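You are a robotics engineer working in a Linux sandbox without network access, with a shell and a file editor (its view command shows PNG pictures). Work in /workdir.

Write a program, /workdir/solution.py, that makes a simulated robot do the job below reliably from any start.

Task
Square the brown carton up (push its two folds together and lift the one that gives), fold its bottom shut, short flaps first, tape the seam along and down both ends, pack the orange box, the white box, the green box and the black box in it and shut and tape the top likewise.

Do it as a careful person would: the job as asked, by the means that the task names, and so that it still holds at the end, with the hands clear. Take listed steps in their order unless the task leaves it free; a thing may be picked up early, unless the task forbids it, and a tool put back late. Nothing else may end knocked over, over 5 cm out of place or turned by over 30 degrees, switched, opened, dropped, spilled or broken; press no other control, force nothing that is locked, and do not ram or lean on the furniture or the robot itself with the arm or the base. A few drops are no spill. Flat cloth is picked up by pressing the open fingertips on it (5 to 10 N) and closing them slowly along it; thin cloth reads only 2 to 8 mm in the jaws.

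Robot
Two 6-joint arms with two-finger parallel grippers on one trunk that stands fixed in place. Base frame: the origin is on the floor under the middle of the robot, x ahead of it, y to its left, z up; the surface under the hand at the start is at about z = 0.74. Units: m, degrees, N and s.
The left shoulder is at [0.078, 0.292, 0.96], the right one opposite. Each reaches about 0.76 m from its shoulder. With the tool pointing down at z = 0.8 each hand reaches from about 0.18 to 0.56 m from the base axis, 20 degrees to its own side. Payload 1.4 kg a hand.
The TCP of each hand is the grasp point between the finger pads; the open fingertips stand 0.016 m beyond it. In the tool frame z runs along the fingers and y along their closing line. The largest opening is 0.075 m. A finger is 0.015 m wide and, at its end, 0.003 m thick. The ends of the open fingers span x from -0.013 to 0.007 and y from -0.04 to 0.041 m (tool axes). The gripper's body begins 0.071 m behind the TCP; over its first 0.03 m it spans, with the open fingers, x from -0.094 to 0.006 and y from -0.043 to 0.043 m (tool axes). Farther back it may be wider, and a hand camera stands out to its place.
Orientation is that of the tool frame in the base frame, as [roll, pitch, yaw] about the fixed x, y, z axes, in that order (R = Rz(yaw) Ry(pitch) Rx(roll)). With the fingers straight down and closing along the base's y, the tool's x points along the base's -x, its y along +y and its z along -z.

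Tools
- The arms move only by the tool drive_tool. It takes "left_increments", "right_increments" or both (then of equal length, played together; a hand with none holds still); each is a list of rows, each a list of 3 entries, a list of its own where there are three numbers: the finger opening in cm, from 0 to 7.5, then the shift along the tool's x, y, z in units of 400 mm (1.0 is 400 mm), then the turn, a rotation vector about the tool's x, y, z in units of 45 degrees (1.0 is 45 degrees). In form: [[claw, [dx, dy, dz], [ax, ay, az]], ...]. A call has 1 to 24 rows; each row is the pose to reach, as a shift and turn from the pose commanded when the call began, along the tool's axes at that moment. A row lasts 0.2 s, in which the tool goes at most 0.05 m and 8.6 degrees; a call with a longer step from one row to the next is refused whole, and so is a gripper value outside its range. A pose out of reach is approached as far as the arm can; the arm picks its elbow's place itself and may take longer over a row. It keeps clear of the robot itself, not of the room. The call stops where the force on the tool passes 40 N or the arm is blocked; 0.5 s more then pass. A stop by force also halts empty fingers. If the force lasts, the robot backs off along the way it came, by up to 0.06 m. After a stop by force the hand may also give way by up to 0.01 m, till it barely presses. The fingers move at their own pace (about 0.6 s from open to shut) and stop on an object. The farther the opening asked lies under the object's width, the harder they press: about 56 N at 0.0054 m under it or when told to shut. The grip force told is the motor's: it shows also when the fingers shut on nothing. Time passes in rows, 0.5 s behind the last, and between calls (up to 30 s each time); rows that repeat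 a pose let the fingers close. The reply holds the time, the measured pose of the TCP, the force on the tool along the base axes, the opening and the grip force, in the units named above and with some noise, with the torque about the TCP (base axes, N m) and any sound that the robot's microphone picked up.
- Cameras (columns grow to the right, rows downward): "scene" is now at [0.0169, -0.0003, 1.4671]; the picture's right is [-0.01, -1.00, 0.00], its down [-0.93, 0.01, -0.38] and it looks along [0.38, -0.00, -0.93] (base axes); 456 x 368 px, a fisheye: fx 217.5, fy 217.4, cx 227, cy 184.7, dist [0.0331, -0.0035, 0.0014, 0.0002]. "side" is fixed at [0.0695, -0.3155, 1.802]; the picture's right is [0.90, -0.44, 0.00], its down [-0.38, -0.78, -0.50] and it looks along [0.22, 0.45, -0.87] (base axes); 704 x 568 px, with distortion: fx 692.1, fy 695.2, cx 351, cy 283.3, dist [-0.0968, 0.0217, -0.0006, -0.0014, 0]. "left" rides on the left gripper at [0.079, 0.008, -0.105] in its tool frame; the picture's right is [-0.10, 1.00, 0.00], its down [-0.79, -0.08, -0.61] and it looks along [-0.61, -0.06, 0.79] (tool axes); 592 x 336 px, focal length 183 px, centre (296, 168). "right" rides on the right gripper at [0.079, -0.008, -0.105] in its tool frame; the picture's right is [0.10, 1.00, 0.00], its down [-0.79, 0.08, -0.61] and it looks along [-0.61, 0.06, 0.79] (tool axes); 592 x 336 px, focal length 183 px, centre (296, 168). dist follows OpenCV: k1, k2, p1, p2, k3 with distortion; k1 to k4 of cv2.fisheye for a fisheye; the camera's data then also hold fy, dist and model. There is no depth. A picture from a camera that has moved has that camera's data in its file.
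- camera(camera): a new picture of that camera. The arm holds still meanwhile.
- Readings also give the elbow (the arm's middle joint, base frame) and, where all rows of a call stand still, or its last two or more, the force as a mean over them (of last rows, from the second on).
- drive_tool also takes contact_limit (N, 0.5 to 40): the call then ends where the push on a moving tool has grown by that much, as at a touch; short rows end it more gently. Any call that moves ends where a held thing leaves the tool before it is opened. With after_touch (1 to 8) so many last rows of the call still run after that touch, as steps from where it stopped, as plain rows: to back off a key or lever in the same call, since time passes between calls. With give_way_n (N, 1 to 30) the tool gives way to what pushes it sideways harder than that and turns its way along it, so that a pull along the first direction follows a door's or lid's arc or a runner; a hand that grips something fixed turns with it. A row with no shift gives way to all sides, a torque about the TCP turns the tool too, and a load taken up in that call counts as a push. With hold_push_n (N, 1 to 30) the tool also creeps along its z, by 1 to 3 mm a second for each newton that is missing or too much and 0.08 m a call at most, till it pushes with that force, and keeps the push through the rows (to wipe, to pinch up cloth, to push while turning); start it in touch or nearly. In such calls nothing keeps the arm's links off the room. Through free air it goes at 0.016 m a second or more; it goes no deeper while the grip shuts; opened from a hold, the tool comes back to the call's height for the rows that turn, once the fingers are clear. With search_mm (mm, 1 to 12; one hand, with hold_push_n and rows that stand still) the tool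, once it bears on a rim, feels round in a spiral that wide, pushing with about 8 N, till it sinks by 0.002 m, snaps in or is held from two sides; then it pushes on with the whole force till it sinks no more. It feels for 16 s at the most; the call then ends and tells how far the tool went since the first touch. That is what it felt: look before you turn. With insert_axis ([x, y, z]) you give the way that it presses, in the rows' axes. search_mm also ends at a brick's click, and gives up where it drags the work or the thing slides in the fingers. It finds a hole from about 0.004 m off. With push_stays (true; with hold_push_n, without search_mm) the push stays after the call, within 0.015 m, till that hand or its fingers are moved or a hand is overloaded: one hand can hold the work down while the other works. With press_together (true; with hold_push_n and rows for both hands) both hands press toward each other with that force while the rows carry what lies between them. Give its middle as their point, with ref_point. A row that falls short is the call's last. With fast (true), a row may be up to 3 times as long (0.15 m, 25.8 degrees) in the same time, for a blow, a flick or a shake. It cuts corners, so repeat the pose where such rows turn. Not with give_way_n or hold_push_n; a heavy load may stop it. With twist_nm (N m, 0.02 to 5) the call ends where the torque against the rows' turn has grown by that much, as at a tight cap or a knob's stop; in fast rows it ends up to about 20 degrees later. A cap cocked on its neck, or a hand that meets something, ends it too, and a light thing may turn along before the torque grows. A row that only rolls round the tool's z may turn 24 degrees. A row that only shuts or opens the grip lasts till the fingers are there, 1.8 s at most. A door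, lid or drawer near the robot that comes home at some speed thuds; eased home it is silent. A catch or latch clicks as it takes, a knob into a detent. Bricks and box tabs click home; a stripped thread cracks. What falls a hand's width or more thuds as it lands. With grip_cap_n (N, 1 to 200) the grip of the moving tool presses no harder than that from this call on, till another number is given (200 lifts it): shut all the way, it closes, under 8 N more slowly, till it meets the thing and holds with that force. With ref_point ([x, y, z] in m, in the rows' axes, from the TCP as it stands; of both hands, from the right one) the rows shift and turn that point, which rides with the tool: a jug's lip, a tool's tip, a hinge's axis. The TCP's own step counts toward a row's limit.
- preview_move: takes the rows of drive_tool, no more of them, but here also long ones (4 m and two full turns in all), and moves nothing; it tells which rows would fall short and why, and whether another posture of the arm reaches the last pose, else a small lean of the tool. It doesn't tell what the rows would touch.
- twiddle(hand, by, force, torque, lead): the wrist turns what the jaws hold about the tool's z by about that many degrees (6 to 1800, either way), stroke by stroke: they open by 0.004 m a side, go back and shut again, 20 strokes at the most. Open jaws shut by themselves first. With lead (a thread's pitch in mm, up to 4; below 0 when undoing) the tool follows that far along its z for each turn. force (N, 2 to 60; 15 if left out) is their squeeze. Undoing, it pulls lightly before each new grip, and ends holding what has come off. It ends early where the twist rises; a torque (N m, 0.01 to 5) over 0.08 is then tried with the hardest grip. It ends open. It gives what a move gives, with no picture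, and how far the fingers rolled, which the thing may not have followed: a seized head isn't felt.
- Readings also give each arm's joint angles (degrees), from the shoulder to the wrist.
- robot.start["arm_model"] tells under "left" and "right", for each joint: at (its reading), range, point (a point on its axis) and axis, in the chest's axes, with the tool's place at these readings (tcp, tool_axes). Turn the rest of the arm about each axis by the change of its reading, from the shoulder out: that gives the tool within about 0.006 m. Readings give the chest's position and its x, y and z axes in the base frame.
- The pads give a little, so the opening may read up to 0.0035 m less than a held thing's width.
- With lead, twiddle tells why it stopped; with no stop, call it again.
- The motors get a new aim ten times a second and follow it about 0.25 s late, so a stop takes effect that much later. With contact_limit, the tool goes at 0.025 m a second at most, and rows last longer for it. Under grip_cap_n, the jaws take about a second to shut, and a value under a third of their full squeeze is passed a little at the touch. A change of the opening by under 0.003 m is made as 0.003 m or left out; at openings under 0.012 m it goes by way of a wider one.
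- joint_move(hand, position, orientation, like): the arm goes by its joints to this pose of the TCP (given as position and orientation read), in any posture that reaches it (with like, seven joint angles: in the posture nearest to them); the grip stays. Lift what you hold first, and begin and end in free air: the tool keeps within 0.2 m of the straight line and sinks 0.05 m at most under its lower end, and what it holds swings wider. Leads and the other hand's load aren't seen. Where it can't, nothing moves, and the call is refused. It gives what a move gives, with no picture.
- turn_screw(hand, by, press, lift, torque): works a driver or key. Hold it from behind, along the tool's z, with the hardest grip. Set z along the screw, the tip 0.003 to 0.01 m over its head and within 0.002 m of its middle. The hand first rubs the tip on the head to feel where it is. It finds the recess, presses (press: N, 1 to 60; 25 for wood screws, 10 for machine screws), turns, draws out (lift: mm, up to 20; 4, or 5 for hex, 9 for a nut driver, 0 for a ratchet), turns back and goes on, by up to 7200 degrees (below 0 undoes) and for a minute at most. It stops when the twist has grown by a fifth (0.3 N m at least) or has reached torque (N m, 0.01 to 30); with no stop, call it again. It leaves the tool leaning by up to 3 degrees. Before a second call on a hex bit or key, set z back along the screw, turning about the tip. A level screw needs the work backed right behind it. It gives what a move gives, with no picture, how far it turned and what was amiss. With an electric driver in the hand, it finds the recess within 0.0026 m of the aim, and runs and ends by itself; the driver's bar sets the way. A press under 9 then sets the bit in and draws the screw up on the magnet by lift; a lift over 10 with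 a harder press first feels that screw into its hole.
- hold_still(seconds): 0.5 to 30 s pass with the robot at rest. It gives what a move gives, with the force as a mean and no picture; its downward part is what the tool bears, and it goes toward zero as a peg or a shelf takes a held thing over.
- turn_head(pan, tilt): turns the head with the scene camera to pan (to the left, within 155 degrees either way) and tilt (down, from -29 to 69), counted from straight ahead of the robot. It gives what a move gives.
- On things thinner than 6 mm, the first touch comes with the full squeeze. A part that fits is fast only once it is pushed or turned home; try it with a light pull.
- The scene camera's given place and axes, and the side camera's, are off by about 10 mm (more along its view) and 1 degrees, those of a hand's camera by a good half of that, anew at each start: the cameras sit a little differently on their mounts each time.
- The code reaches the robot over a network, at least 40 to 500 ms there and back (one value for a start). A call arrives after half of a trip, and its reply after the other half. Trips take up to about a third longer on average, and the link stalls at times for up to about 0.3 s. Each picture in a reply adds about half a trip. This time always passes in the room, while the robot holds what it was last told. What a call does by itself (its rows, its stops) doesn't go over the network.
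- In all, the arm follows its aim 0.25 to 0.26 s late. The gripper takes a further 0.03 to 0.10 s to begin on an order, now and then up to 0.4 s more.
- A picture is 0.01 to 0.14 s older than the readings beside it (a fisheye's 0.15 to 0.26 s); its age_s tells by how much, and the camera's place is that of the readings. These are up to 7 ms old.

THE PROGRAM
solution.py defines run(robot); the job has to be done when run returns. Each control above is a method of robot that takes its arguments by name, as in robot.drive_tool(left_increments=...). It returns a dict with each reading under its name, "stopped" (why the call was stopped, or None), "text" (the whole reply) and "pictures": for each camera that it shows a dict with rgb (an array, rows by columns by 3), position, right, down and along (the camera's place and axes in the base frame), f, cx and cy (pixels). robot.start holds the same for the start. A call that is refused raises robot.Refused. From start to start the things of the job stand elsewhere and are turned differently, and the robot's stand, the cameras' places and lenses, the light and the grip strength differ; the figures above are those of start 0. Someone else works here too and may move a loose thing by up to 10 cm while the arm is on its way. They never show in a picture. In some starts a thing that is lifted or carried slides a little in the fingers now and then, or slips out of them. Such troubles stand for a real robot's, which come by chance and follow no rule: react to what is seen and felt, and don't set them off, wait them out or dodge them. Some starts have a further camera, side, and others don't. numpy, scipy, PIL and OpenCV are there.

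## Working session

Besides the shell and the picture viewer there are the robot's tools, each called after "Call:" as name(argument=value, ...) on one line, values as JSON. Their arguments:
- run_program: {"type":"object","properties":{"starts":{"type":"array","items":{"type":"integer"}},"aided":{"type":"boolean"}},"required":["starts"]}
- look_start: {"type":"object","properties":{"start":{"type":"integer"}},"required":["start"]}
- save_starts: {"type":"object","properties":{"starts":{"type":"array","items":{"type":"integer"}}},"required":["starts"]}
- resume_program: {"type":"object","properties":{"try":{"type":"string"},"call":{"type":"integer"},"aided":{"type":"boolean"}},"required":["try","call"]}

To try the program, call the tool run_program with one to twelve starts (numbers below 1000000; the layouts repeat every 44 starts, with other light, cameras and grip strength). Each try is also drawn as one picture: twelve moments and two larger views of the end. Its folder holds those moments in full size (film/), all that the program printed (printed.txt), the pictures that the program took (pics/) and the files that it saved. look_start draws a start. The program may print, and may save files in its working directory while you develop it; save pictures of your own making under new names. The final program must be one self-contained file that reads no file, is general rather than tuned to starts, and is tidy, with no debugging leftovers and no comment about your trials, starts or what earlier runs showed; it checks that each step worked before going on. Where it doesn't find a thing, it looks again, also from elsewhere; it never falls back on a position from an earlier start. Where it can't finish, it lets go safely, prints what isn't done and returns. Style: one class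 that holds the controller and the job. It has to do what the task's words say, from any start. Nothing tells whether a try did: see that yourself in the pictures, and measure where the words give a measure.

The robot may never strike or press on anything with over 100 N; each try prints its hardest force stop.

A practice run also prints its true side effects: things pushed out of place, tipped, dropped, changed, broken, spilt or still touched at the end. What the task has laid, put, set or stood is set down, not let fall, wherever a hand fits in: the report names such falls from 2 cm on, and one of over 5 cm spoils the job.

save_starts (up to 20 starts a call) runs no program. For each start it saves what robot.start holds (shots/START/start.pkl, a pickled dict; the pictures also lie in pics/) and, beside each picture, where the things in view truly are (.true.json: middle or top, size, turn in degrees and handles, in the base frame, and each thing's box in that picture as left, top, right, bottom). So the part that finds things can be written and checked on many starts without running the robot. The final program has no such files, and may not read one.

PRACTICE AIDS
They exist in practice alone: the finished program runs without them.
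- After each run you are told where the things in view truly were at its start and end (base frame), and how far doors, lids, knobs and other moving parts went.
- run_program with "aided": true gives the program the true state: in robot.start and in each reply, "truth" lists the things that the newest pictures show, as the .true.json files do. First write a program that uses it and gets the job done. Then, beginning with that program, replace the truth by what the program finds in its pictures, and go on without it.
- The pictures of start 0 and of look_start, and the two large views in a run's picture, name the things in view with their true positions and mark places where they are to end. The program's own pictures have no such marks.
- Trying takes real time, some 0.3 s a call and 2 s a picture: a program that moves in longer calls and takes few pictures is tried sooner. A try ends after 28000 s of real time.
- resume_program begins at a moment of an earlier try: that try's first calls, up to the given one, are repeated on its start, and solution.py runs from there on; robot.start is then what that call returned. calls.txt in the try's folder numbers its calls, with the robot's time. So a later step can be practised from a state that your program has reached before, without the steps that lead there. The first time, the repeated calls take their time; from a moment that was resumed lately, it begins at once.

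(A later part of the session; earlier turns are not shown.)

```bash
cd /workdir && cat src/f_boxes.py src/g_job.py src/z_end.py
```

```text
    # ---- The boxes. A box's place is its (x, y, yaw, underside). ----

    def find_row(self, view):
        """Places for the boxes side by side, on a bare stretch of the bench to the right of the mat."""
        places = level_grid(0.36, -0.48, TABLE, 80, 0.005)
        bare = is_colour(cv2.blur(sample(view['rgb'], project(view, places)), (3, 3)), 'grey')
        free = (cv2.blur(bare.astype(np.float32), (79, 25)) > 0.99) & (np.abs(places[..., 0] - 0.36) < 0.07)
        if not free.any():
            raise Failure('there is no room for the boxes')
        x, y, _ = min(places[free], key=lambda place: 3 * abs(place[0] - 0.41) + abs(place[1] + 0.42))
        return [vec(x, y + 0.115 - 0.08 * i, 0, TABLE) for i in range(len(BOXES))]

    def find_box(self, colour, view, guess, reach, turn=90):
        """A box's place in a picture, within some reach of a guess, or None."""
        found, score = fit_box(view, colour, guess, reach, turn)
        if score < (0.62 if colour == 'white' else 0.48):
            return None
        on_flat = self.flat is not None and np.all(np.abs(((found - self.flat) * (1, 1, 0)) @ rot(Z, self.flat[2])) < FLAT / 2)
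        return vec(*found[:2], guess[2] + wrap(found[2] - guess[2], 180), TABLE + on_flat * FLAT[2])

    def find_boxes(self, colours):
        """Finds boxes, by preference near where they were last."""
        def find(colour, view):
            places = [(self.boxes[colour], 0.14)] if colour in self.boxes else []
            found = (self.find_box(colour, view, *place) for place in places + [(vec(0.48, -0.03, 0, TABLE), 0.32)])
            return next((place for place in found if place is not None), None)
        view = self.look('scene')
        for colour in colours:
            place = find(colour, view)
            self.boxes[colour] = self.seek(colour + ' box', functools.partial(find, colour)) if place is None else place

    def take_stock(self):
        """Finds the things on the bench, and chooses where the boxes are to wait and where the carton is to stand."""
        self.find_flat()
        self.find_gun()
        self.gun_home = self.gun_place
        self.find_boxes(BOXES)
        view = self.look('scene')
        tote, score = locate(view, functools.partial(box_solids, size=TOTE), 'blue', (0.5, -0.32, 0), 0.15, 10)
        beyond = max(place[0] for place in self.boxes.values()) + 0.07
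        self.fixtures = [((beyond + 0.5, 0, 0, TABLE), np.ones(3))] + [((*tote, TABLE), TOTE)] * int(score > 0.4)
        self.row = self.find_row(view)
        self.spot = vec(0.382, np.clip(-0.04, self.gun_home[1] - 0.47, max(self.gun_home[1] - 0.36, -0.11)), 25)

    def obstacles(self, without=None):
        things = [(place, BOX) for colour, place in self.boxes.items() if colour != without] + self.fixtures
        return things + [((*self.gun_place, TABLE), GUN)] + [((*self.flat, TABLE), FLAT)] * (self.flat is not None)

    def at_box(self, box, tilt, lean=0, back=0, height=0.014):
        """The pose of a hand that holds a box across, with its fingertips some way back from the box's middle."""
        frame = rot(Z, box[2])
        return tip_at(vec(*box[:2], box[3] + height) - back * frame[:, 0], frame @ rot(Y, -tilt) @ rot(X, lean) @ DOWN)

    def plan_grasp(self, colour, hands):
        """The best (cost, hand, box, tilt, lean, back, height) for picking a box up, or None if no hand can."""
        plans, obstacles = [], self.obstacles(colour)
        for hand, end, lean, tilt, back in itertools.product(hands, (0, 180), (0, -8, 8), range(0, 53, 4), (0, 0.012, 0.024, 0.034)):
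            box = self.boxes[colour] + (0, 0, end, 0)
            hold = tilt, lean, back - 0.0002 * tilt, 0.014 + 0.001 * max(tilt - 44, 0)
            pose = self.at_box(box, *hold)
            margin = min(self.margin(hand, (pose[0] + rise * Z, pose[1])) for rise in (0, 0.05))
            if margin > 1 and (gap := clearance(pose, 0.066, obstacles)) > 0.002:
                cost = (tilt / 50 + abs(lean) / 6 + 60 * back + (hand == LEFT) + max(1 - margin / 8, 0) * 3
                        + max(0.008 - gap, 0) * 400)
                plans.append((cost, hand, box, *hold))
        return min(plans, key=lambda plan: plan[0], default=None)

    def plan_turn(self, colour):
        """The best (cost, hand, poses) for drawing a box's near end round till it points at a hand, or None."""
        x, y, yaw, base = self.boxes[colour]
        plans, obstacles = [], self.obstacles(colour)
        for hand in HANDS:
            heading = bearing(vec(x, y) - arm_base(hand)[:2])
            for askew in wrap(yaw - heading, 180) + vec(0, -180, 180):
                if not 12 < abs(askew) < 115:
                    continue
                frame, side = rot(Z, heading + askew), np.sign(askew)
                pivot = vec(x, y, base + BOX[2] - 0.01) + 0.021 * frame[:, 0]
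                for tilt, roll in itertools.product(range(10, 58, 4), (0, 90 * side * SIDE[hand])):
                    axes = facing(hand, 0, tilt, heading, roll)
                    overhang = 0.01 * np.tan(np.radians(tilt + (14 if roll else 0)))

                    def finger(turn, gap):
                        out = BOX[1] / 2 + 0.006 + gap + overhang * abs(np.sin(np.radians(askew - turn)))
                        return (*tip_on(pivot + rot(Z, -turn) @ frame @ (-0.047, -side * out, 0), axes), 0)
                    poses = [finger(0, 0.006)] + [finger(turn, 0) for turn in np.linspace(0, askew - 5 * side, 8)]
                    margin = min(self.margin(hand, (poses[0][0] + rise * Z, axes)) for rise in (0, 0.04))
                    margin = min(margin, *(self.margin(hand, pose) for pose in poses))
                    if margin > 0 and (gap := min(clearance(pose, 0, obstacles) for pose in poses)) > 0:
                        reach = np.hypot(x - arm_base(hand)[0], y - arm_base(hand)[1])
                        cost = tilt / 30 + abs(askew) / 60 + 20 * reach + max(1 - margin / 8, 0) * 2 + max(0.008 - gap, 0) * 400
                        plans.append((cost, hand, poses))
        return min(plans, key=lambda plan: plan[0], default=None)

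    def above(self, hand, pose):
        """A pose high over another, from which the hand can swing clear of what lies on the bench."""
        return self.reaching(hand, lambda axes: (pose[0] + 0.12 * Z - 0.04 * pose[1][:, 2] * (1, 1, 0), axes), pose[1])

    def descend(self, hand, pose, gap):
        """Comes down from above to a pose, with a stop a gap short of it to get the position right."""
        self.move(**{hand: (pose[0] + (gap + 0.025) * Z, pose[1])})
        self.settle(**{hand: (pose[0] + gap * Z, pose[1])}, tolerance=0.002, tries=2)
        self.move(**{hand: pose[:2]}, step=0.007, hold=1)

    def withdraw(self, hand):
        self.move(**{hand: [self.shifted(hand, 0.05 * Z), self.above(hand, self.aim[hand])]}, step=0.03)

    def turn_box(self, hand, poses):
        self.swing(**{hand: (*self.above(hand, poses[0]), 0)})
        self.descend(hand, poses[0], 0.018)
        self.move(**{hand: poses}, step=0.006, hold=1)
        self.withdraw(hand)

    def holds_box(self, hand):
        return abs(self.opening(hand) - BOX[1] + 0.001) < 0.006

    def pick_box(self, colour, hand, box, *hold):
        """Picks a box up, after a last look at it from close by; tells if the hand holds it."""
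        self.swing(**{hand: (*self.above(hand, self.at_box(box, *hold)), 6.6)}, hold=2)
        seen = self.find_box(colour, self.look(hand), box, 0.03, 20)
        if seen is None or np.linalg.norm(seen[:2] - box[:2]) > 0.015 or abs(seen[2] - box[2]) > 18:
            return False
        self.descend(hand, self.at_box(seen, *hold), 0.027)
        self.grip(hand, 0)
        if not self.holds_box(hand):
            self.grip(hand, OPEN)
            self.withdraw(hand)
            return False
        self.move(**{hand: self.shifted(hand, 0.07 * Z)}, step=0.025)
        return True

    def set_box_down(self, colour, hand, places, tilt, lean, back, height):
        """Carries the held box, low and on the near side of the bench, to the best of some places and sets it down."""
        def merit(place):
            pose = self.at_box(place, tilt, 0, back, height)
            return min(self.margin(hand, pose) / 20, clearance(pose, 0.062, self.obstacles(colour)) / 0.01)
        place = max(places, key=merit)
        position, axes = self.at_box(place, tilt, 0, back, height - 0.001)
        self.swing(**{hand: (vec(position[0], np.clip(position[1], -0.14, 0.14), position[2] + 0.075), axes)})
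        self.move(**{hand: (position + 0.075 * Z, axes)})
        self.release_box(hand, (position, axes))
        self.boxes[colour] = place

    def release_box(self, hand, pose):
        self.descend(hand, pose, 0.012)
        self.grip(hand, 6.2, 3)
        self.withdraw(hand)

    def recover_box(self, colour, hand):
        """Lets go after a carry that was cut short, and notes where the box has to be looked for."""
        if self.holds_box(hand):
            self.lower(hand, 0.2, 6, 0.005)
        self.boxes[colour] = vec(*self.tip(hand)[:2], 0, TABLE)
        self.grip(hand, OPEN)
        self.withdraw(hand)

    def move_box(self, colour, hand, box, tilt, *hold):
        """Takes a box to the row, or to the top of the flat carton if it needs a better grasp; tells if it is in the row."""
        to_row = hand == RIGHT and tilt < 38
        if to_row:
            places = [slot for slot in self.row if all(np.linalg.norm(slot[:2] - other[:2]) > 0.06
                                                       for name, other in self.boxes.items() if name != colour)]
        else:
            frame, room = rot(Z, self.flat[2])[:2, :2], FLAT[:2] / 2 - 0.055
            relay = self.flat[:2] + frame @ np.clip(((0.38, -0.02) - self.flat[:2]) @ frame, -room, room)
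            places = [vec(*relay, yaw, TABLE + FLAT[2]) for yaw in range(-40, 31, 10)]
        try:
            if self.pick_box(colour, hand, box, tilt, *hold):
                self.set_box_down(colour, hand, places or self.row, tilt, *hold)
                return to_row
        except Stopped:
            self.recover_box(colour, hand)
        return False

    def line_boxes_up(self):
        """Clears the boxes off the mat into a row on the right, within reach for packing."""
        waiting = list(BOXES)
        for _ in range(24):
            self.find_boxes(waiting)
            relayed = [colour for colour in waiting if self.boxes[colour][3] > TABLE or self.boxes[colour][1] < -0.25]
            plans = {colour: plan for colour in relayed if (plan := self.plan_grasp(colour, [RIGHT]))}
            plans = plans or {colour: plan for colour in waiting if (plan := self.plan_grasp(colour, HANDS))}
            if plans:
                colour = min(plans, key=lambda colour: plans[colour][0])
                if self.move_box(colour, *plans[colour][1:]):
                    waiting.remove(colour)
            else:
                turns = [plan for plan in map(self.plan_turn, waiting) if plan]
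                if not turns:
                    raise Failure(f'the {waiting[0]} box is out of reach')
                self.turn_box(*min(turns, key=lambda plan: plan[0])[1:])
            self.park(*HANDS)
            if not waiting:
                self.fixtures = self.fixtures[1:]
                return
        raise Failure('the boxes could not be lined up')

    # Where the boxes go in the carton: along it, the height under them, and how far they lean as they are let go.
    BERTHS = ((-0.0625, 0.009, 18), (-0.001, 0.005, 0), (-0.064, 0.044, 20), (-0.001, 0.039, 0))

    def stow_box(self, carton, berth, hold):
        """Lowers the held box between the open flaps, across the carton, and lets it go where it touches down."""
        centre, frame = carton
        along, base, lean = berth
        place = centre * (1, 1, 0) + frame @ (along, -0.012, TABLE + base)
        position, axes = self.at_box(vec(*place[:2], bearing(frame[:, 1]), place[2]), *hold)
        edge, turn = place + BOX[1] / 2 * frame[:, 0], rot(frame[:, 1], lean)
        position, axes = edge + turn @ (position - edge), turn @ axes
        inward = 0.001 * lean * frame[:, 0]
        over = (position + inward) * (1, 1, 0) + (TABLE + 0.225) * Z
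        over = self.reaching(RIGHT, lambda axes: (over, axes), axes, 3)
        self.move(right=self.shifted(RIGHT, (over[0][2] - self.aim[RIGHT][0][2]) * Z))
        self.swing(right=over)
        self.settle(right=over, tolerance=0.002, tries=2)
        self.confirm_carton()
        self.move(right=(position + inward + 0.055 * Z, axes), step=0.02)
        self.settle(right=(position + inward / 3 + 0.04 * Z, axes), tolerance=0.002, tries=2)
        self.move(right=(position + 0.014 * Z, axes), step=0.01)
        self.lower(RIGHT, 0.021, 5)
        if not self.holds_box(RIGHT) or self.pose(RIGHT)[0][2] > position[2] + 0.014:
            raise Failure('a box did not go into its place')
        self.grip(RIGHT, 5.5, 3)
        self.move(right=[self.shifted(RIGHT, -0.04 * axes[:, 2]), (over[0] - 0.03 * Z, over[1])], step=0.015)

    def pack_box(self, colour, berth):
        carton, hold = self.place_carton(upright, ALL_UP), (10, 0, 0.015, 0.019)
        self.find_boxes([colour])
        x, y, yaw, base = self.boxes[colour]
        box = vec(x, y, wrap(yaw, 180), base)
        if not self.pick_box(colour, RIGHT, box, *hold):
            raise Failure(f'the {colour} box was missed')
        try:
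            self.stow_box(carton, berth, hold)
        except Failure:
            if self.holds_box(RIGHT):
                self.back_off(RIGHT)
                self.swing(right=self.above(RIGHT, self.at_box(box, *hold)))
                self.release_box(RIGHT, self.at_box(box, *hold))
            raise
        del self.boxes[colour]
        self.park(RIGHT)

    # ---- The job ----

    def let_go(self):
        """Sets down what the hands hold and takes them clear."""
        gun_aloft = self.burden[LEFT] and self.holds_gun() and self.pose(LEFT)[0][2] > TABLE + 0.06
        if not gun_aloft:
            self.burden[LEFT] = None
            for hand in HANDS:
                if self.claw[hand] == 0 and self.opening(hand) > 0.002:
                    with contextlib.suppress(Stopped):
                        self.lower(hand, 0.25, 5, 0.005)
                    self.grip(hand, self.opening(hand) * 100 + 1.2)
        self.back_off(*HANDS)
        self.park(RIGHT)
        if gun_aloft:
            self.put_gun_down()
        self.park(LEFT)

    def attempt(self, step):
        """Carries out a step, again from its beginning if it fails; tells the last failure, or None."""
        for _ in range(6):
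            try:
                return step()
            except (Failure, self.robot.Refused) as error:
                failure = error
                with contextlib.suppress(Failure, self.robot.Refused):
                    self.let_go()
        return failure

    def steps(self):
        return [('calibrating the arms', self.calibrate),
                ('finding the things', self.take_stock),
                ('clearing the boxes off the mat', self.line_boxes_up),
                ('squaring the carton up', self.square_up),
                ('standing it on end', self.stand_up),
                ('folding the bottom shut', self.fold_bottom),
                ('taping the bottom', functools.partial(self.tape_seam, on_flaps)),
                ('turning the carton over', self.turn_over),
                *((f'packing the {colour} box', functools.partial(self.pack_box, colour, berth))
                  for colour, berth in zip(BOXES, self.BERTHS)),
                ('folding the top shut', self.fold_top),
                ('taping the top', functools.partial(self.tape_seam, upright)),
                ('putting the tape gun back', lambda: self.shift_gun(self.gun_home))]

    def run(self):
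        steps = self.steps()
        for i, (_, step) in enumerate(steps):
            if failure := self.attempt(step):
                print(f'Stopped, as {failure}. Not done: ' + ', '.join(name for name, _ in steps[i:]) + '.')
                return
        print('The carton is packed, and shut and taped at both ends.')


def run(robot):
    CartonPacker(robot).run()
```

```bash
cd /workdir && cat src/c_calib.py src/d_makeup.py
```

```text
    # ---- Calibration on the flat carton ----

    def find_flat(self):
        self.flat = self.seek_carton('flat carton', [lying], ((0.38, 0.03, 0), 0.26, 60))
        return self.flat

    def survey(self, hand, centre):
        """Pictures of a spot from one hand, in postures that differ in every joint."""
        views = []
        heading = bearing(centre - arm_base(hand))
        for lean, tilt, roll in ((30, 25, 40), (30, 25, -45), (10, 36, -60), (0, 14, 0), (-12, 25, -20),
                                 (0, 30, 70), (15, 38, 20)):
            axes = facing(hand, lean, tilt, heading, roll)
            position = centre + 0.02 * axes[:, 0]
            position += axes[:, 2] * (0.94 - position[2]) / axes[2, 2]
            position += max(0.165 - placed(hand_points(0.075), position, axes)[:, 0].min(), 0) * X
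            if self.margin(hand, (position, axes)) > 2:
                with contextlib.suppress(Stopped):
                    self.swing(hold=3, **{hand: (position, axes)})
                views.append(self.look(hand))
        self.park(hand)
        return views

    def fingertips(self, view, mount_errors):
        """Where the ends of the open fingers should be in a picture from their hand."""
        ends = placed(self.FINGER_ENDS, *forward(view['camera'], view['joints']))
        return project(self.corrected(view, np.zeros(11), mount_errors), ends)

    def find_fingertips(self, views):
        """Where one hand's pictures show the ends of its open fingers, which are dark in all of them."""
        brightest = np.max([view['rgb'].max(-1) for view in views], axis=0)
        found = []
        for column, row in self.fingertips(views[0], np.zeros(6)):
            columns, rows = np.meshgrid(np.arange(-22, 22, 0.25) + column, np.arange(-20, 30, 0.25) + row)
            patch = sample(brightest, np.dstack([columns, rows]))
            dark = patch < (np.percentile(patch, 3) + np.percentile(patch, 65)) / 2
            labels = cv2.connectedComponents(dark.astype(np.uint8))[1]
            finger = labels == np.bincount(labels[dark]).argmax()
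            end = np.argsort(rows[finger], kind='stable')[:200]
            found.append((columns[finger][end].mean(), rows[finger][end].mean()))
        return np.array(found)

    def fit_errors(self, views, flat):
        """Finds the errors of both arms and all cameras from pictures of the flat carton."""
        own = {hand: [view for view in views if view['camera'] == hand] for hand in HANDS}
        tips = {hand: self.find_fingertips(own[hand]) for hand in HANDS}

        def unpack(x):
            arms, mounts = {}, {'scene': x[3:9]}
            for hand, part in zip(HANDS, np.split(x[9:], 2)):
                # An arm's errors are known to cancel, more or less, at the tool in its resting posture.
                arms[hand], mounts[hand] = part[:11].copy(), part[11:]
                arms[hand][6:9] += (forward(hand, self.REST_POSTURE)[0] + part[6:9]
                                    - arm_with_errors(hand, self.REST_POSTURE, part)[0])
            return arms, mounts

        def build(x):
            arms, mounts = unpack(x)
            return lying(*x[:3]), [self.corrected(v, arms.get(v['camera']), mounts[v['camera']]) for v in views]

        def tip_misses(x):
            return np.ravel([self.fingertips(own[hand][0], unpack(x)[1][hand]) - tips[hand] for hand in HANDS]) / 0.6

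        camera_spread = (0.004, 0.004, 0.008, 0.6, 0.6, 0.6)
        arm_spread = (0.6, 0.6, 0.6, 5, 1.5, 1.5, 0.005, 0.005, 0.005, 1, 1, *camera_spread)
        spread = (0.02, 0.02, 2, *np.multiply(camera_spread, 2), *arm_spread, *arm_spread)
        x, counts = fit_outline(build, np.r_[flat, np.zeros(40)], spread, 'brown', (30, 16, 8, 4, 2.5, 2), tip_misses)
        if counts[:, 1].sum() < 0.6 * counts[:, 0].sum():
            raise Failure('the pictures of the flat carton do not agree')
        self.arm_errors, self.mount_errors = unpack(x)

    def calibrate(self):
        """Works out the errors of the arms and cameras from pictures of the flat carton."""
        self.robot.turn_head(pan=0, tilt=self.HEAD_TILT)
        self.park(*HANDS)
        flat = self.find_flat()
        views = [view for hand in HANDS for view in self.survey(hand, vec(*flat[:2], TABLE))]
        if np.any(np.abs(self.find_flat() - flat) > (0.002, 0.002, 1)):
            raise Failure('the flat carton was moved')
        self.fit_errors([self.look('scene')] + views, flat)

    # ---- Squaring the carton up and standing it on end ----

    def at_fold(self, hand, flat, inset, height, force=(0, 0), lean=25, along=0, roll=0):
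        """The aim for shut fingers at their side of the flat carton; the force is given inward and upward."""
        frame, side = rot(Z, flat[2]), SIDE[hand]
        point = vec(*flat[:2], self.floor[hand] + height) + frame @ (along, side * (HALF_FLAT - inset), 0)
        return self.poke(hand, point, facing(hand, lean, 0, flat[2], roll),
                         frame @ (0, -side * force[0], force[1]), tip_on)

    def sole(self, hand):
        """The height of the lowest corner of the shut fingers."""
        position, axes = self.pose(hand)
        return position[2] - tip_on(0 * Z, axes)[0][2]

    def flank(self, flat, heights, **style):
        """Sets the shut fingers down beside the folds, feels for the table and takes them to some heights over it."""
        def beside(gap, height=None):
            return {hand: self.at_fold(hand, flat, -gap, height or heights[hand], **style) for hand in HANDS}
        self.floor = dict.fromkeys(HANDS, TABLE)
        self.swing(**beside(0.018, 0.1))
        self.move(**beside(0.018, 0.04), hold=1)
        self.confirm_carton()
        self.settle(**beside(0.018, 0.016), tries=1)
        self.move(**beside(0.018, -0.008), step=0.004, hold=2)
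        touched = {hand: self.sole(hand) + 0.001 for hand in HANDS}
        self.floor = dict(touched)
        for gap in (0.018, 0.013, 0.009, 0.006):
            self.move(**beside(gap), hold=1)
            errors = {hand: touched[hand] + heights[hand] - self.sole(hand) for hand in HANDS}
            self.floor = {hand: self.floor[hand] + 0.7 * errors[hand] for hand in HANDS}

    def shift_flat(self, flat, goal):
        """Slides the flat carton to another (x, y, yaw) between the fingertips."""
        nearest = flat[0] - HALF_FLAT * abs(np.sin(np.radians(flat[2])))
        style = dict(lean=15, along=0.085 if nearest < 0.29 else 0)

        def stage(place, inset, force, height=0.002):
            return {hand: self.at_fold(hand, place, inset, height, (force, 0), **style) for hand in HANDS}
        self.flank(flat, dict.fromkeys(HANDS, 0.002), **style)
        self.follow([stage(flat, 0, 2), stage(flat, 0, 7)], step=0.004, hold=1)
        self.follow([stage(place, 0, 7) for place in np.linspace(flat, goal, 7)[1:]], step=0.012, hold=1)
        self.follow([stage(goal, 0, 0), stage(goal, -0.012, 0, 0.004)], step=0.006)
        self.follow([stage(goal, -0.02, 0, 0.1)])

    def open_flat(self, flat):
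        """Pushes the folds together and leads the right one up, over and back to square."""
        def left(force, lean=25):
            return self.at_fold(LEFT, flat, -0.003, 0.002, (force, -0.15 * force), lean)

        def right(angle, force):
            cos, sin = np.cos(np.radians(angle)), np.sin(np.radians(angle))
            out = np.interp(angle, (30, 90, 145), (WIDTH, 0.118, 0.108))
            if angle < 90:
                return self.at_fold(RIGHT, flat, WIDTH * (1 - cos), 0.002 + WIDTH * (sin - 1) + out,
                                    (force, force * WIDTH * sin / (LENGTH + WIDTH * cos)))
            return self.at_fold(RIGHT, flat, WIDTH - 0.002 - out * cos, 0.002 + out * sin, (force * sin, force * cos))

        def lifted(force, height=0.035):
            return self.at_fold(RIGHT, flat, -0.002, height, (force, force * (height - 0.005) / 0.32))

        self.flank(flat, {LEFT: 0.002, RIGHT: 0.005})
        self.move([left(1), left(8)], [lifted(1, 0.005), lifted(8, 0.005)], step=0.006, hold=1)
        with contextlib.suppress(Stopped):
            for forces in ((8, 12), (16, 20), (23, 27)):
                self.move([left(force) for force in forces], [lifted(force) for force in forces], step=0.008, hold=2)
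        arc = ((17, 12, 25), (22, 8, 25), (35, 6, 28), (45, 4, 31), (60, 3, 35))
        self.follow([{LEFT: left(force, lean), RIGHT: right(angle, force)} for angle, force, lean in arc], step=0.01, hold=1)
        if np.linalg.norm(self.tip(LEFT) - self.tip(RIGHT)) > 0.305:
            self.move(left(4), [right(angle, 4) for angle in (40, 20, 3)], step=0.01)
            raise Failure('the carton did not open')
        self.move([left(3, 40)], [right(angle, 3) for angle in (75, 90, 100, 110)], step=0.01, hold=1)
        self.move([self.at_fold(LEFT, flat, -0.05, 0.05, lean=40), self.at_fold(LEFT, flat, -0.09, 0.2)], step=0.03)
        for angle in (120, 128, 133, 137, 141):
            self.move(right=right(angle, 3), step=0.008, hold=2)
            if angle > 130 and np.linalg.norm(self.force(RIGHT)) > 12:
                break
        self.wait(20)
        self.move(right=[self.at_fold(RIGHT, flat, WIDTH - 0.002 - 0.097 * np.cos(angle), 0.002 + 0.097 * np.sin(angle))
                         for angle in np.radians(range(135, 69, -13))], step=0.01)
        self.move(right=self.at_fold(RIGHT, flat, 0.06, 0.2))

    def square_up(self):
        """Brings the flat carton to the middle, clear of the gun, and opens it into a tube."""
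        for _ in range(3):
            flat = self.find_flat()
            goal = vec(np.clip(flat[0], 0.35, 0.43), self.gun_place[1] - 0.375, 0)
            if np.all(np.abs(flat - goal) < (0.02, 0.025, 8)):
                self.open_flat(flat)
                self.park(*HANDS)
                self.find_tube()
                self.flat = None
                return
            self.shift_flat(flat, goal)
            self.park(*HANDS)
        raise Failure('the flat carton could not be brought to the middle')

    def find_tube(self):
        """The (x, y, yaw) of the opened carton, which either lies on its side or stands on its flaps."""
        return self.seek_carton('opened carton', [functools.partial(lying, fold=90), on_flaps],
                                ((*self.spot[:2], 0), 0.14, 36), ((*self.spot[:2], 0), 0.24, 90))

    def find_carton(self, stance, *states):
        """The (centre, axes) of the carton standing on_flaps or upright, with its upper flaps in one of some states."""
        shapes = [functools.partial(stance, upper=flaps) for flaps in states]
        x, y, yaw = self.seek_carton('standing carton', shapes, (self.spot, 0.14, 36), (self.spot, 0.24, 90))
        return frame_of(self.solids, yaw)

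    def place_carton(self, stance, *states):
        """The same, after bringing the carton to its spot if it stands too far off that."""
        for _ in range(4):
            centre, frame = self.find_carton(stance, *states)
            place = vec(*centre[:2], bearing(frame[:, 0]))
            if np.all(np.abs(place - self.spot) < (0.022, 0.022, 6)):
                return centre, frame
            crosswise = vec(0, 0, 90 * round((place[2] - 8) / 90))
            self.slide_carton(place - crosswise, self.spot - crosswise, LENGTH if crosswise.any() else WIDTH,
                              centre[2] - TABLE + 0.025)
        raise Failure('the carton could not be brought to its spot')

    def slide_carton(self, start, goal, width, height):
        """Takes the carton by two opposite walls from one (x, y, yaw) toward another, just clear of the mat."""
        start, goal = vec(*start, width), vec(*goal[:2], np.clip(goal[2], -45, 61), width)
        self.pinch(start, 0, height)
        self.follow([self.at_walls(place, 0, height + 0.012, force=5) for place in np.linspace(start, goal, 5)]
                    + [self.at_walls(goal, 0, height - 0.002, force=5)], step=0.008, hold=1)
        self.unpinch(goal)

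    def flap_hold(self, yaw, tilt):
        """The right hand's axes on the right long flap of a carton whose seam has some yaw."""
        return facing(RIGHT, 20, tilt, yaw - 90, -90)

    def stand_up(self):
        """Lifts the lying tube by its upper bottom flap, so that it hangs bottom up, and stands it on its spot."""
        (x, y, yaw), spot = self.find_tube(), self.spot
        if self.shape is on_flaps:
            return
        if not 0.33 < x < 0.47 or yaw > 15:
            self.slide_carton((x, y, yaw), (0.39, spot[1], 0), LENGTH, 0.07)
            x, y, yaw = self.find_tube()
        frame = rot(Z, yaw)
        grasp = vec(x, y, TABLE + 0.006 + WIDTH) + frame @ (0.025 - HINGES[0] - FLAP, -0.01, 0)
        axes = self.flap_hold(yaw + 90, 50)
        before = grasp - 0.03 * axes[:, 2]
        self.swing(right=(before + 0.07 * Z, axes, OPEN))
        self.move(right=(before, axes), step=0.02, hold=1)
        self.confirm_carton()
        self.move(right=(grasp, axes), step=0.02, hold=1)
        rise = frame @ (0.01, 0, 0.034)
        self.move(right=[(grasp + rise * share, axes, OPEN * (1 - share)) for share in np.arange(1, 7) / 6], hold=3)
        if self.opening(RIGHT) < 0.002:
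            raise Failure('the flap was missed')
        start, end = (grasp + rise) * (1, 1, 0), vec(*spot[:2], 0) + rot(Z, spot[2]) @ (0.012, -WIDTH / 2 - 0.003, 0)
        way = ((0, 0, 0.965, 45), (0.15, 0, 1.0, 30), (0.45, 0.2, 1.005, 12), (0.85, 0.7, 0.99, -3), (1, 1, 0.975, -9))
        self.move(right=[(start + (end - start) * share + height * Z, self.flap_hold(np.interp(turn, (0, 1), (yaw + 90, spot[2])), tilt))
                         for share, turn, height, tilt in way], step=0.02, hold=1)
        self.move(right=(end + 0.954 * Z, self.flap_hold(spot[2], -9)), step=0.004, hold=2)
        self.grip(RIGHT, 4)
        self.move(right=self.shifted(RIGHT, -0.07 * self.aim[RIGHT][1][:, 2]))
        self.park(RIGHT)
        self.find_carton(on_flaps, ALL_UP)

    def at_walls(self, walls, x, z, gap=0, force=0, twists=(0, 0)):
        """The aims for both hands' shut fingers on two opposite walls, given by their (x, y, yaw, distance)."""
        frame = rot(Z, walls[2])
        return {hand: self.poke(hand, vec(*walls[:2], TABLE) + frame @ (x, side * (walls[3] / 2 + 0.008 + gap), z),
                                rot(frame[:, 1], twist) @ facing(hand, 42, 15, np.clip(walls[2], -20, 30) + 20 * side),
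                                frame @ (0, -side * force, 0.06 * force))
                for (hand, side), twist in zip(SIDE.items(), twists)}

    def pinch(self, walls, x, z):
        """Takes the carton between the fingertips, some way along its walls and over the table."""
        self.swing(**self.at_walls(walls, x, 0.2, 0.04))
        self.move(**self.at_walls(walls, x, z, 0.025), hold=1)
        self.confirm_carton()
        self.settle(**self.at_walls(walls, x, z, 0.008))
        self.follow([self.at_walls(walls, x, z, force=force) for force in (1, 5)], step=0.004, hold=1)

    def unpinch(self, walls):
        x, _, z = ((self.tip(LEFT) + self.tip(RIGHT)) / 2 - (*walls[:2], TABLE)) @ rot(Z, walls[2])
        self.follow([self.at_walls(walls, x, z + rise, gap, force) for rise, gap, force in
                     ((-0.001, 0, 1), (0, 0.012, 0), (0.02, 0.04, 0))], step=0.008)
        self.follow([self.at_walls(walls, x, 0.22, 0.05)])
        self.park(*HANDS)

    def find_stance(self):
        """Tells how the carton with its taped bottom stands: on_flaps, on_end or upright."""
        def find(view):
            (place, score), (_, on_end_score) = (fit_carton(view, stance, self.spot, 0.18, 36) for stance in (upright, on_end))
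            if max(score, on_end_score) < 0.7:
                return None
            if on_end_score > score - 0.15:
                return on_end
            return on_flaps if tape_cover(view, frame_of(on_flaps(*place), place[2]), SEAM) > 0.6 else upright
        return self.seek('standing carton', find)

    def roll_over(self, stance):
        """Pinches the long walls off centre, lifts till the carton swings round, and rolls it onto its bottom."""
        back, inward, half = 0.024, 0.034, LENGTH / 2 + CARD
        radius = np.hypot(half + back, inward + HINGES[0] + CARD / 2)
        x, z = (-back, HINGES[0] + FLAP - inward) if stance is on_flaps else (-inward, half + back)
        centre, frame = self.find_carton(stance, SHUT if stance is on_flaps else ALL_UP)
        start, walls = vec(*centre[:2], bearing(frame[:, 0]), WIDTH), vec(*self.spot, WIDTH)
        self.pinch(start, x, z)
        for share in (0.35, 0.65, 1):
            self.follow([self.at_walls(start, x + 0.02 * share, z + (radius + 0.035 - z) * share, force=5)], step=0.01, hold=1)
        # Twisting the fingertips against each other frees the carton from their friction.
        self.follow([self.at_walls(walls, -half - 0.005, radius + 0.035, force=5, twists=twists)
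                     for twists in ((0, 0), (-12, 24), (24, -12), (24, 24))], step=0.015, hold=8)

        def rolled(angles):
            return [self.at_walls(walls, radius * np.sin(np.radians(angle)) - half, radius * np.cos(np.radians(angle)),
                                  force=5, twists=[np.interp(angle, (20, 45), (24, 0))] * 2) for angle in angles]
        self.follow([self.at_walls(walls, -half - 0.005, radius + 0.01, force=5, twists=(24, 24)),
                     *rolled(range(15, 44, 7))], step=0.008)
        with contextlib.suppress(Stopped):
            self.follow(rolled(range(48, 69, 5)), step=0.003, contact_limit=10)
        self.unpinch(walls)

    def turn_over(self):
        if (stance := self.find_stance()) is not upright:
            self.roll_over(stance)
            if self.find_stance() is not upright:
                raise Failure('the carton did not turn over')

    # ---- Flaps ----

    def at_flap(self, hand, carton, wall, angle, axes, force=0, out=0.05, off=0.003, along=0, across=0):
        """The aim for a fingertip that presses on the outside of an upper flap, folded in by an angle."""
        centre, frame = carton
        normal = frame @ rot(Z, 90 * wall) @ -Y
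        hinge = centre + normal * ((WIDTH, LENGTH)[wall % 2] + CARD) / 2 + HINGES[wall] * Z
        fold = rot(np.cross(Z, normal), -angle)
        point = hinge + fold @ (out * Z + off * normal) + along * frame[:, wall % 2]
        return self.poke(hand, point, axes, across * frame[:, 1] - force * fold @ normal)

    def at_short_flap(self, hand, carton, angle, force=0, out=None, **where):
        """The left hand works on the far short flap and the right one on the near one, their pushes head on."""
        wall, leans, roll = (1, (25, 15, -2), 0) if hand == LEFT else (3, (28, 18, 1), -10)
        axes = facing(hand, np.interp(angle, (100, 135, 165), leans), 12.5, bearing(-carton[1][:, 1]), roll)
        out = out or np.interp(angle, (100, 135), (0.05, 0.04))
        return self.at_flap(hand, carton, wall, angle, axes, force, out, along=0.02, **where)

    def at_long_flap(self, hand, carton, angle, force=0, out=0.048, off=0.004, **where):
        wall, skew = (2, 0) if hand == LEFT else (0, -10)
        axes = facing(hand, np.interp(angle, (10, 90), (65, 42)), 15, bearing(carton[1][:, 0]) + skew)
        return self.at_flap(hand, carton, wall, angle, axes, force, out, off, 0.008, **where)

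    def push_short_flaps(self, stage, seconds):
        """Folds both short flaps at once through stage(angle, force), and holds them at the end."""
        self.swing(**stage(0, out=0.11, off=0.035))
        self.move(**stage(0, off=0.02), hold=1)
        self.confirm_carton()
        self.settle(**stage(0, off=0.009))
        self.follow([stage(angle, np.interp(angle, (0, 25, 120, 165), (0, 2.5, 2.5, 4.5))) for angle in range(0, 166, 15)],
                    step=0.007, hold=1)
        self.wait(seconds)

    def true_up(self):
        """Pushes the standing tube's sharp corners together till it is square; tells where it then stands."""
        def stage(gap, z=0.01):
            return {hand: self.poke(hand, centre + frame @ (side * (LENGTH / 2 + CARD + gap), -side * across, z),
                                    facing(hand, 32, 12, bearing(-frame[:, 1]), -35 * (hand == RIGHT)), -0.5 * side * frame[:, 0],
                                    functools.partial(tip_on, normal=side * frame[:, 0])) for hand, side in SIDE.items()}
        for depth in (0.003, 0.005, 0.007, 0.009):
            centre, frame = self.place_carton(on_flaps, ALL_UP, HALF_IN, SHORT_IN)
            if abs(self.skew) < 4.5:
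                return centre, frame
            across = 0.05 * np.sign(self.skew)
            self.swing(**stage(0.035, 0.15))
            self.move(**stage(0.025), hold=1)
            self.confirm_carton()
            self.settle(**stage(0.016))
            self.move(**stage(-depth), step=0.003, hold=1)
            self.follow([stage(0.025), stage(0.035, 0.15)], step=0.02)
            self.park(*HANDS)
        raise Failure('the carton stays out of square')

    def fold_short_flaps(self):
        """Folds both short bottom flaps in, and far enough down that they stay level."""
        carton = self.true_up()

        def stage(*push, **where):
            return {hand: self.at_short_flap(hand, carton, *push, **where) for hand in HANDS}
        self.push_short_flaps(stage, 3)
        self.follow([stage(angle) for angle in range(150, 59, -15)], step=0.012)
        self.move(**stage(60, out=0.07, off=0.09))
        self.park(*HANDS)

    def reach_long_flaps(self, carton, *hands):
        def stage(**where):
            return {hand: self.at_long_flap(hand, carton, 0, **where) for hand in hands}
        self.swing(**stage(out=0.13, off=0.05))
        self.move(**stage(off=0.035), hold=1)
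        if hands == HANDS:
            self.confirm_carton()
        self.settle(**stage(off=0.018), tolerance=0.002)

    def push_long_flap(self, hand, carton, steadying):
        """Folds a long flap flat; steadying(across) aims the other hand, which takes up the sideways push."""
        for group in (((-10, 0), (0, 1), (10, 4), (20, 6)), ((30, 6), (45, 5)), ((60, 5), (75, 5), (90, 5))):
            self.follow([{hand: self.at_long_flap(hand, carton, angle, force, 0.05),
                          OTHER[hand]: steadying(force * np.cos(np.radians(angle)))} for angle, force in group],
                        step=0.006, hold=1)
            if np.linalg.norm(self.pose(hand)[0] - self.at_long_flap(hand, carton, group[-1][0], 0, 0.05)[0]) > 0.02:
                raise Failure('a long flap did not fold')

    def fold_long_flaps(self, carton, steadying, retreat):
        """Folds the left long flap while the right hand steadies the carton, holds it down, and folds the right one."""
        def holding(rise, across=0):
            return self.at_long_flap(LEFT, carton, 90, 12, 0.05, 0.004 + rise, across=-across)
        self.push_long_flap(LEFT, carton, steadying)
        rise = self.bear_down(LEFT, holding, 14)
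        self.move(right=retreat, step=0.012)
        self.reach_long_flaps(carton, RIGHT)
        self.push_long_flap(RIGHT, carton, functools.partial(holding, rise))
        self.wait(8)
        self.follow([{hand: self.at_long_flap(hand, carton, angle) for hand in HANDS} for angle in (90, 75, 60, 45, 30)],
                    step=0.01)
        self.move(**{hand: self.at_long_flap(hand, carton, 30, out=0.09, off=0.05) for hand in HANDS})
        self.park(*HANDS)

    def fold_bottom(self):
        self.fold_short_flaps()
        carton = self.place_carton(on_flaps, SHORT_IN)
        self.reach_long_flaps(carton, *HANDS)
        self.fold_long_flaps(carton, lambda across: self.at_long_flap(RIGHT, carton, 3.5 * across - 8, across, 0.038),
                             self.at_long_flap(RIGHT, carton, 0, off=0.035))

    def fold_top(self):
        """The boxes stop the near short flap from taking a set, so the right hand holds it down for the first long flap."""
        carton = self.place_carton(upright, ALL_UP, HALF_IN, (0, 95, 0, 60))
        far = functools.partial(self.at_short_flap, LEFT, carton)

        def near(angle, force=0, **where):
            axes = facing(RIGHT, 0, np.interp(angle, (30, 90), (45, 32)), bearing(carton[1][:, 0]) + 12)
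            return self.at_flap(RIGHT, carton, 3, min(angle, 95), axes, force, along=-0.022, **where)

        def holding(rise, across=0):
            return near(95, 10, off=0.003 + rise, across=across)
        self.push_short_flaps(lambda *push, **where: {LEFT: far(*push, **where), RIGHT: near(*push, **where)}, 4)
        self.move([far(angle) for angle in range(150, 59, -15)], step=0.012)
        self.move(far(60, out=0.07, off=0.09))
        rise = self.bear_down(RIGHT, holding, 16)
        self.reach_long_flaps(carton, LEFT)
        self.fold_long_flaps(carton, functools.partial(holding, rise),
                             [near(95), near(90, off=0.03), near(90, out=0.02, off=0.11)])
```

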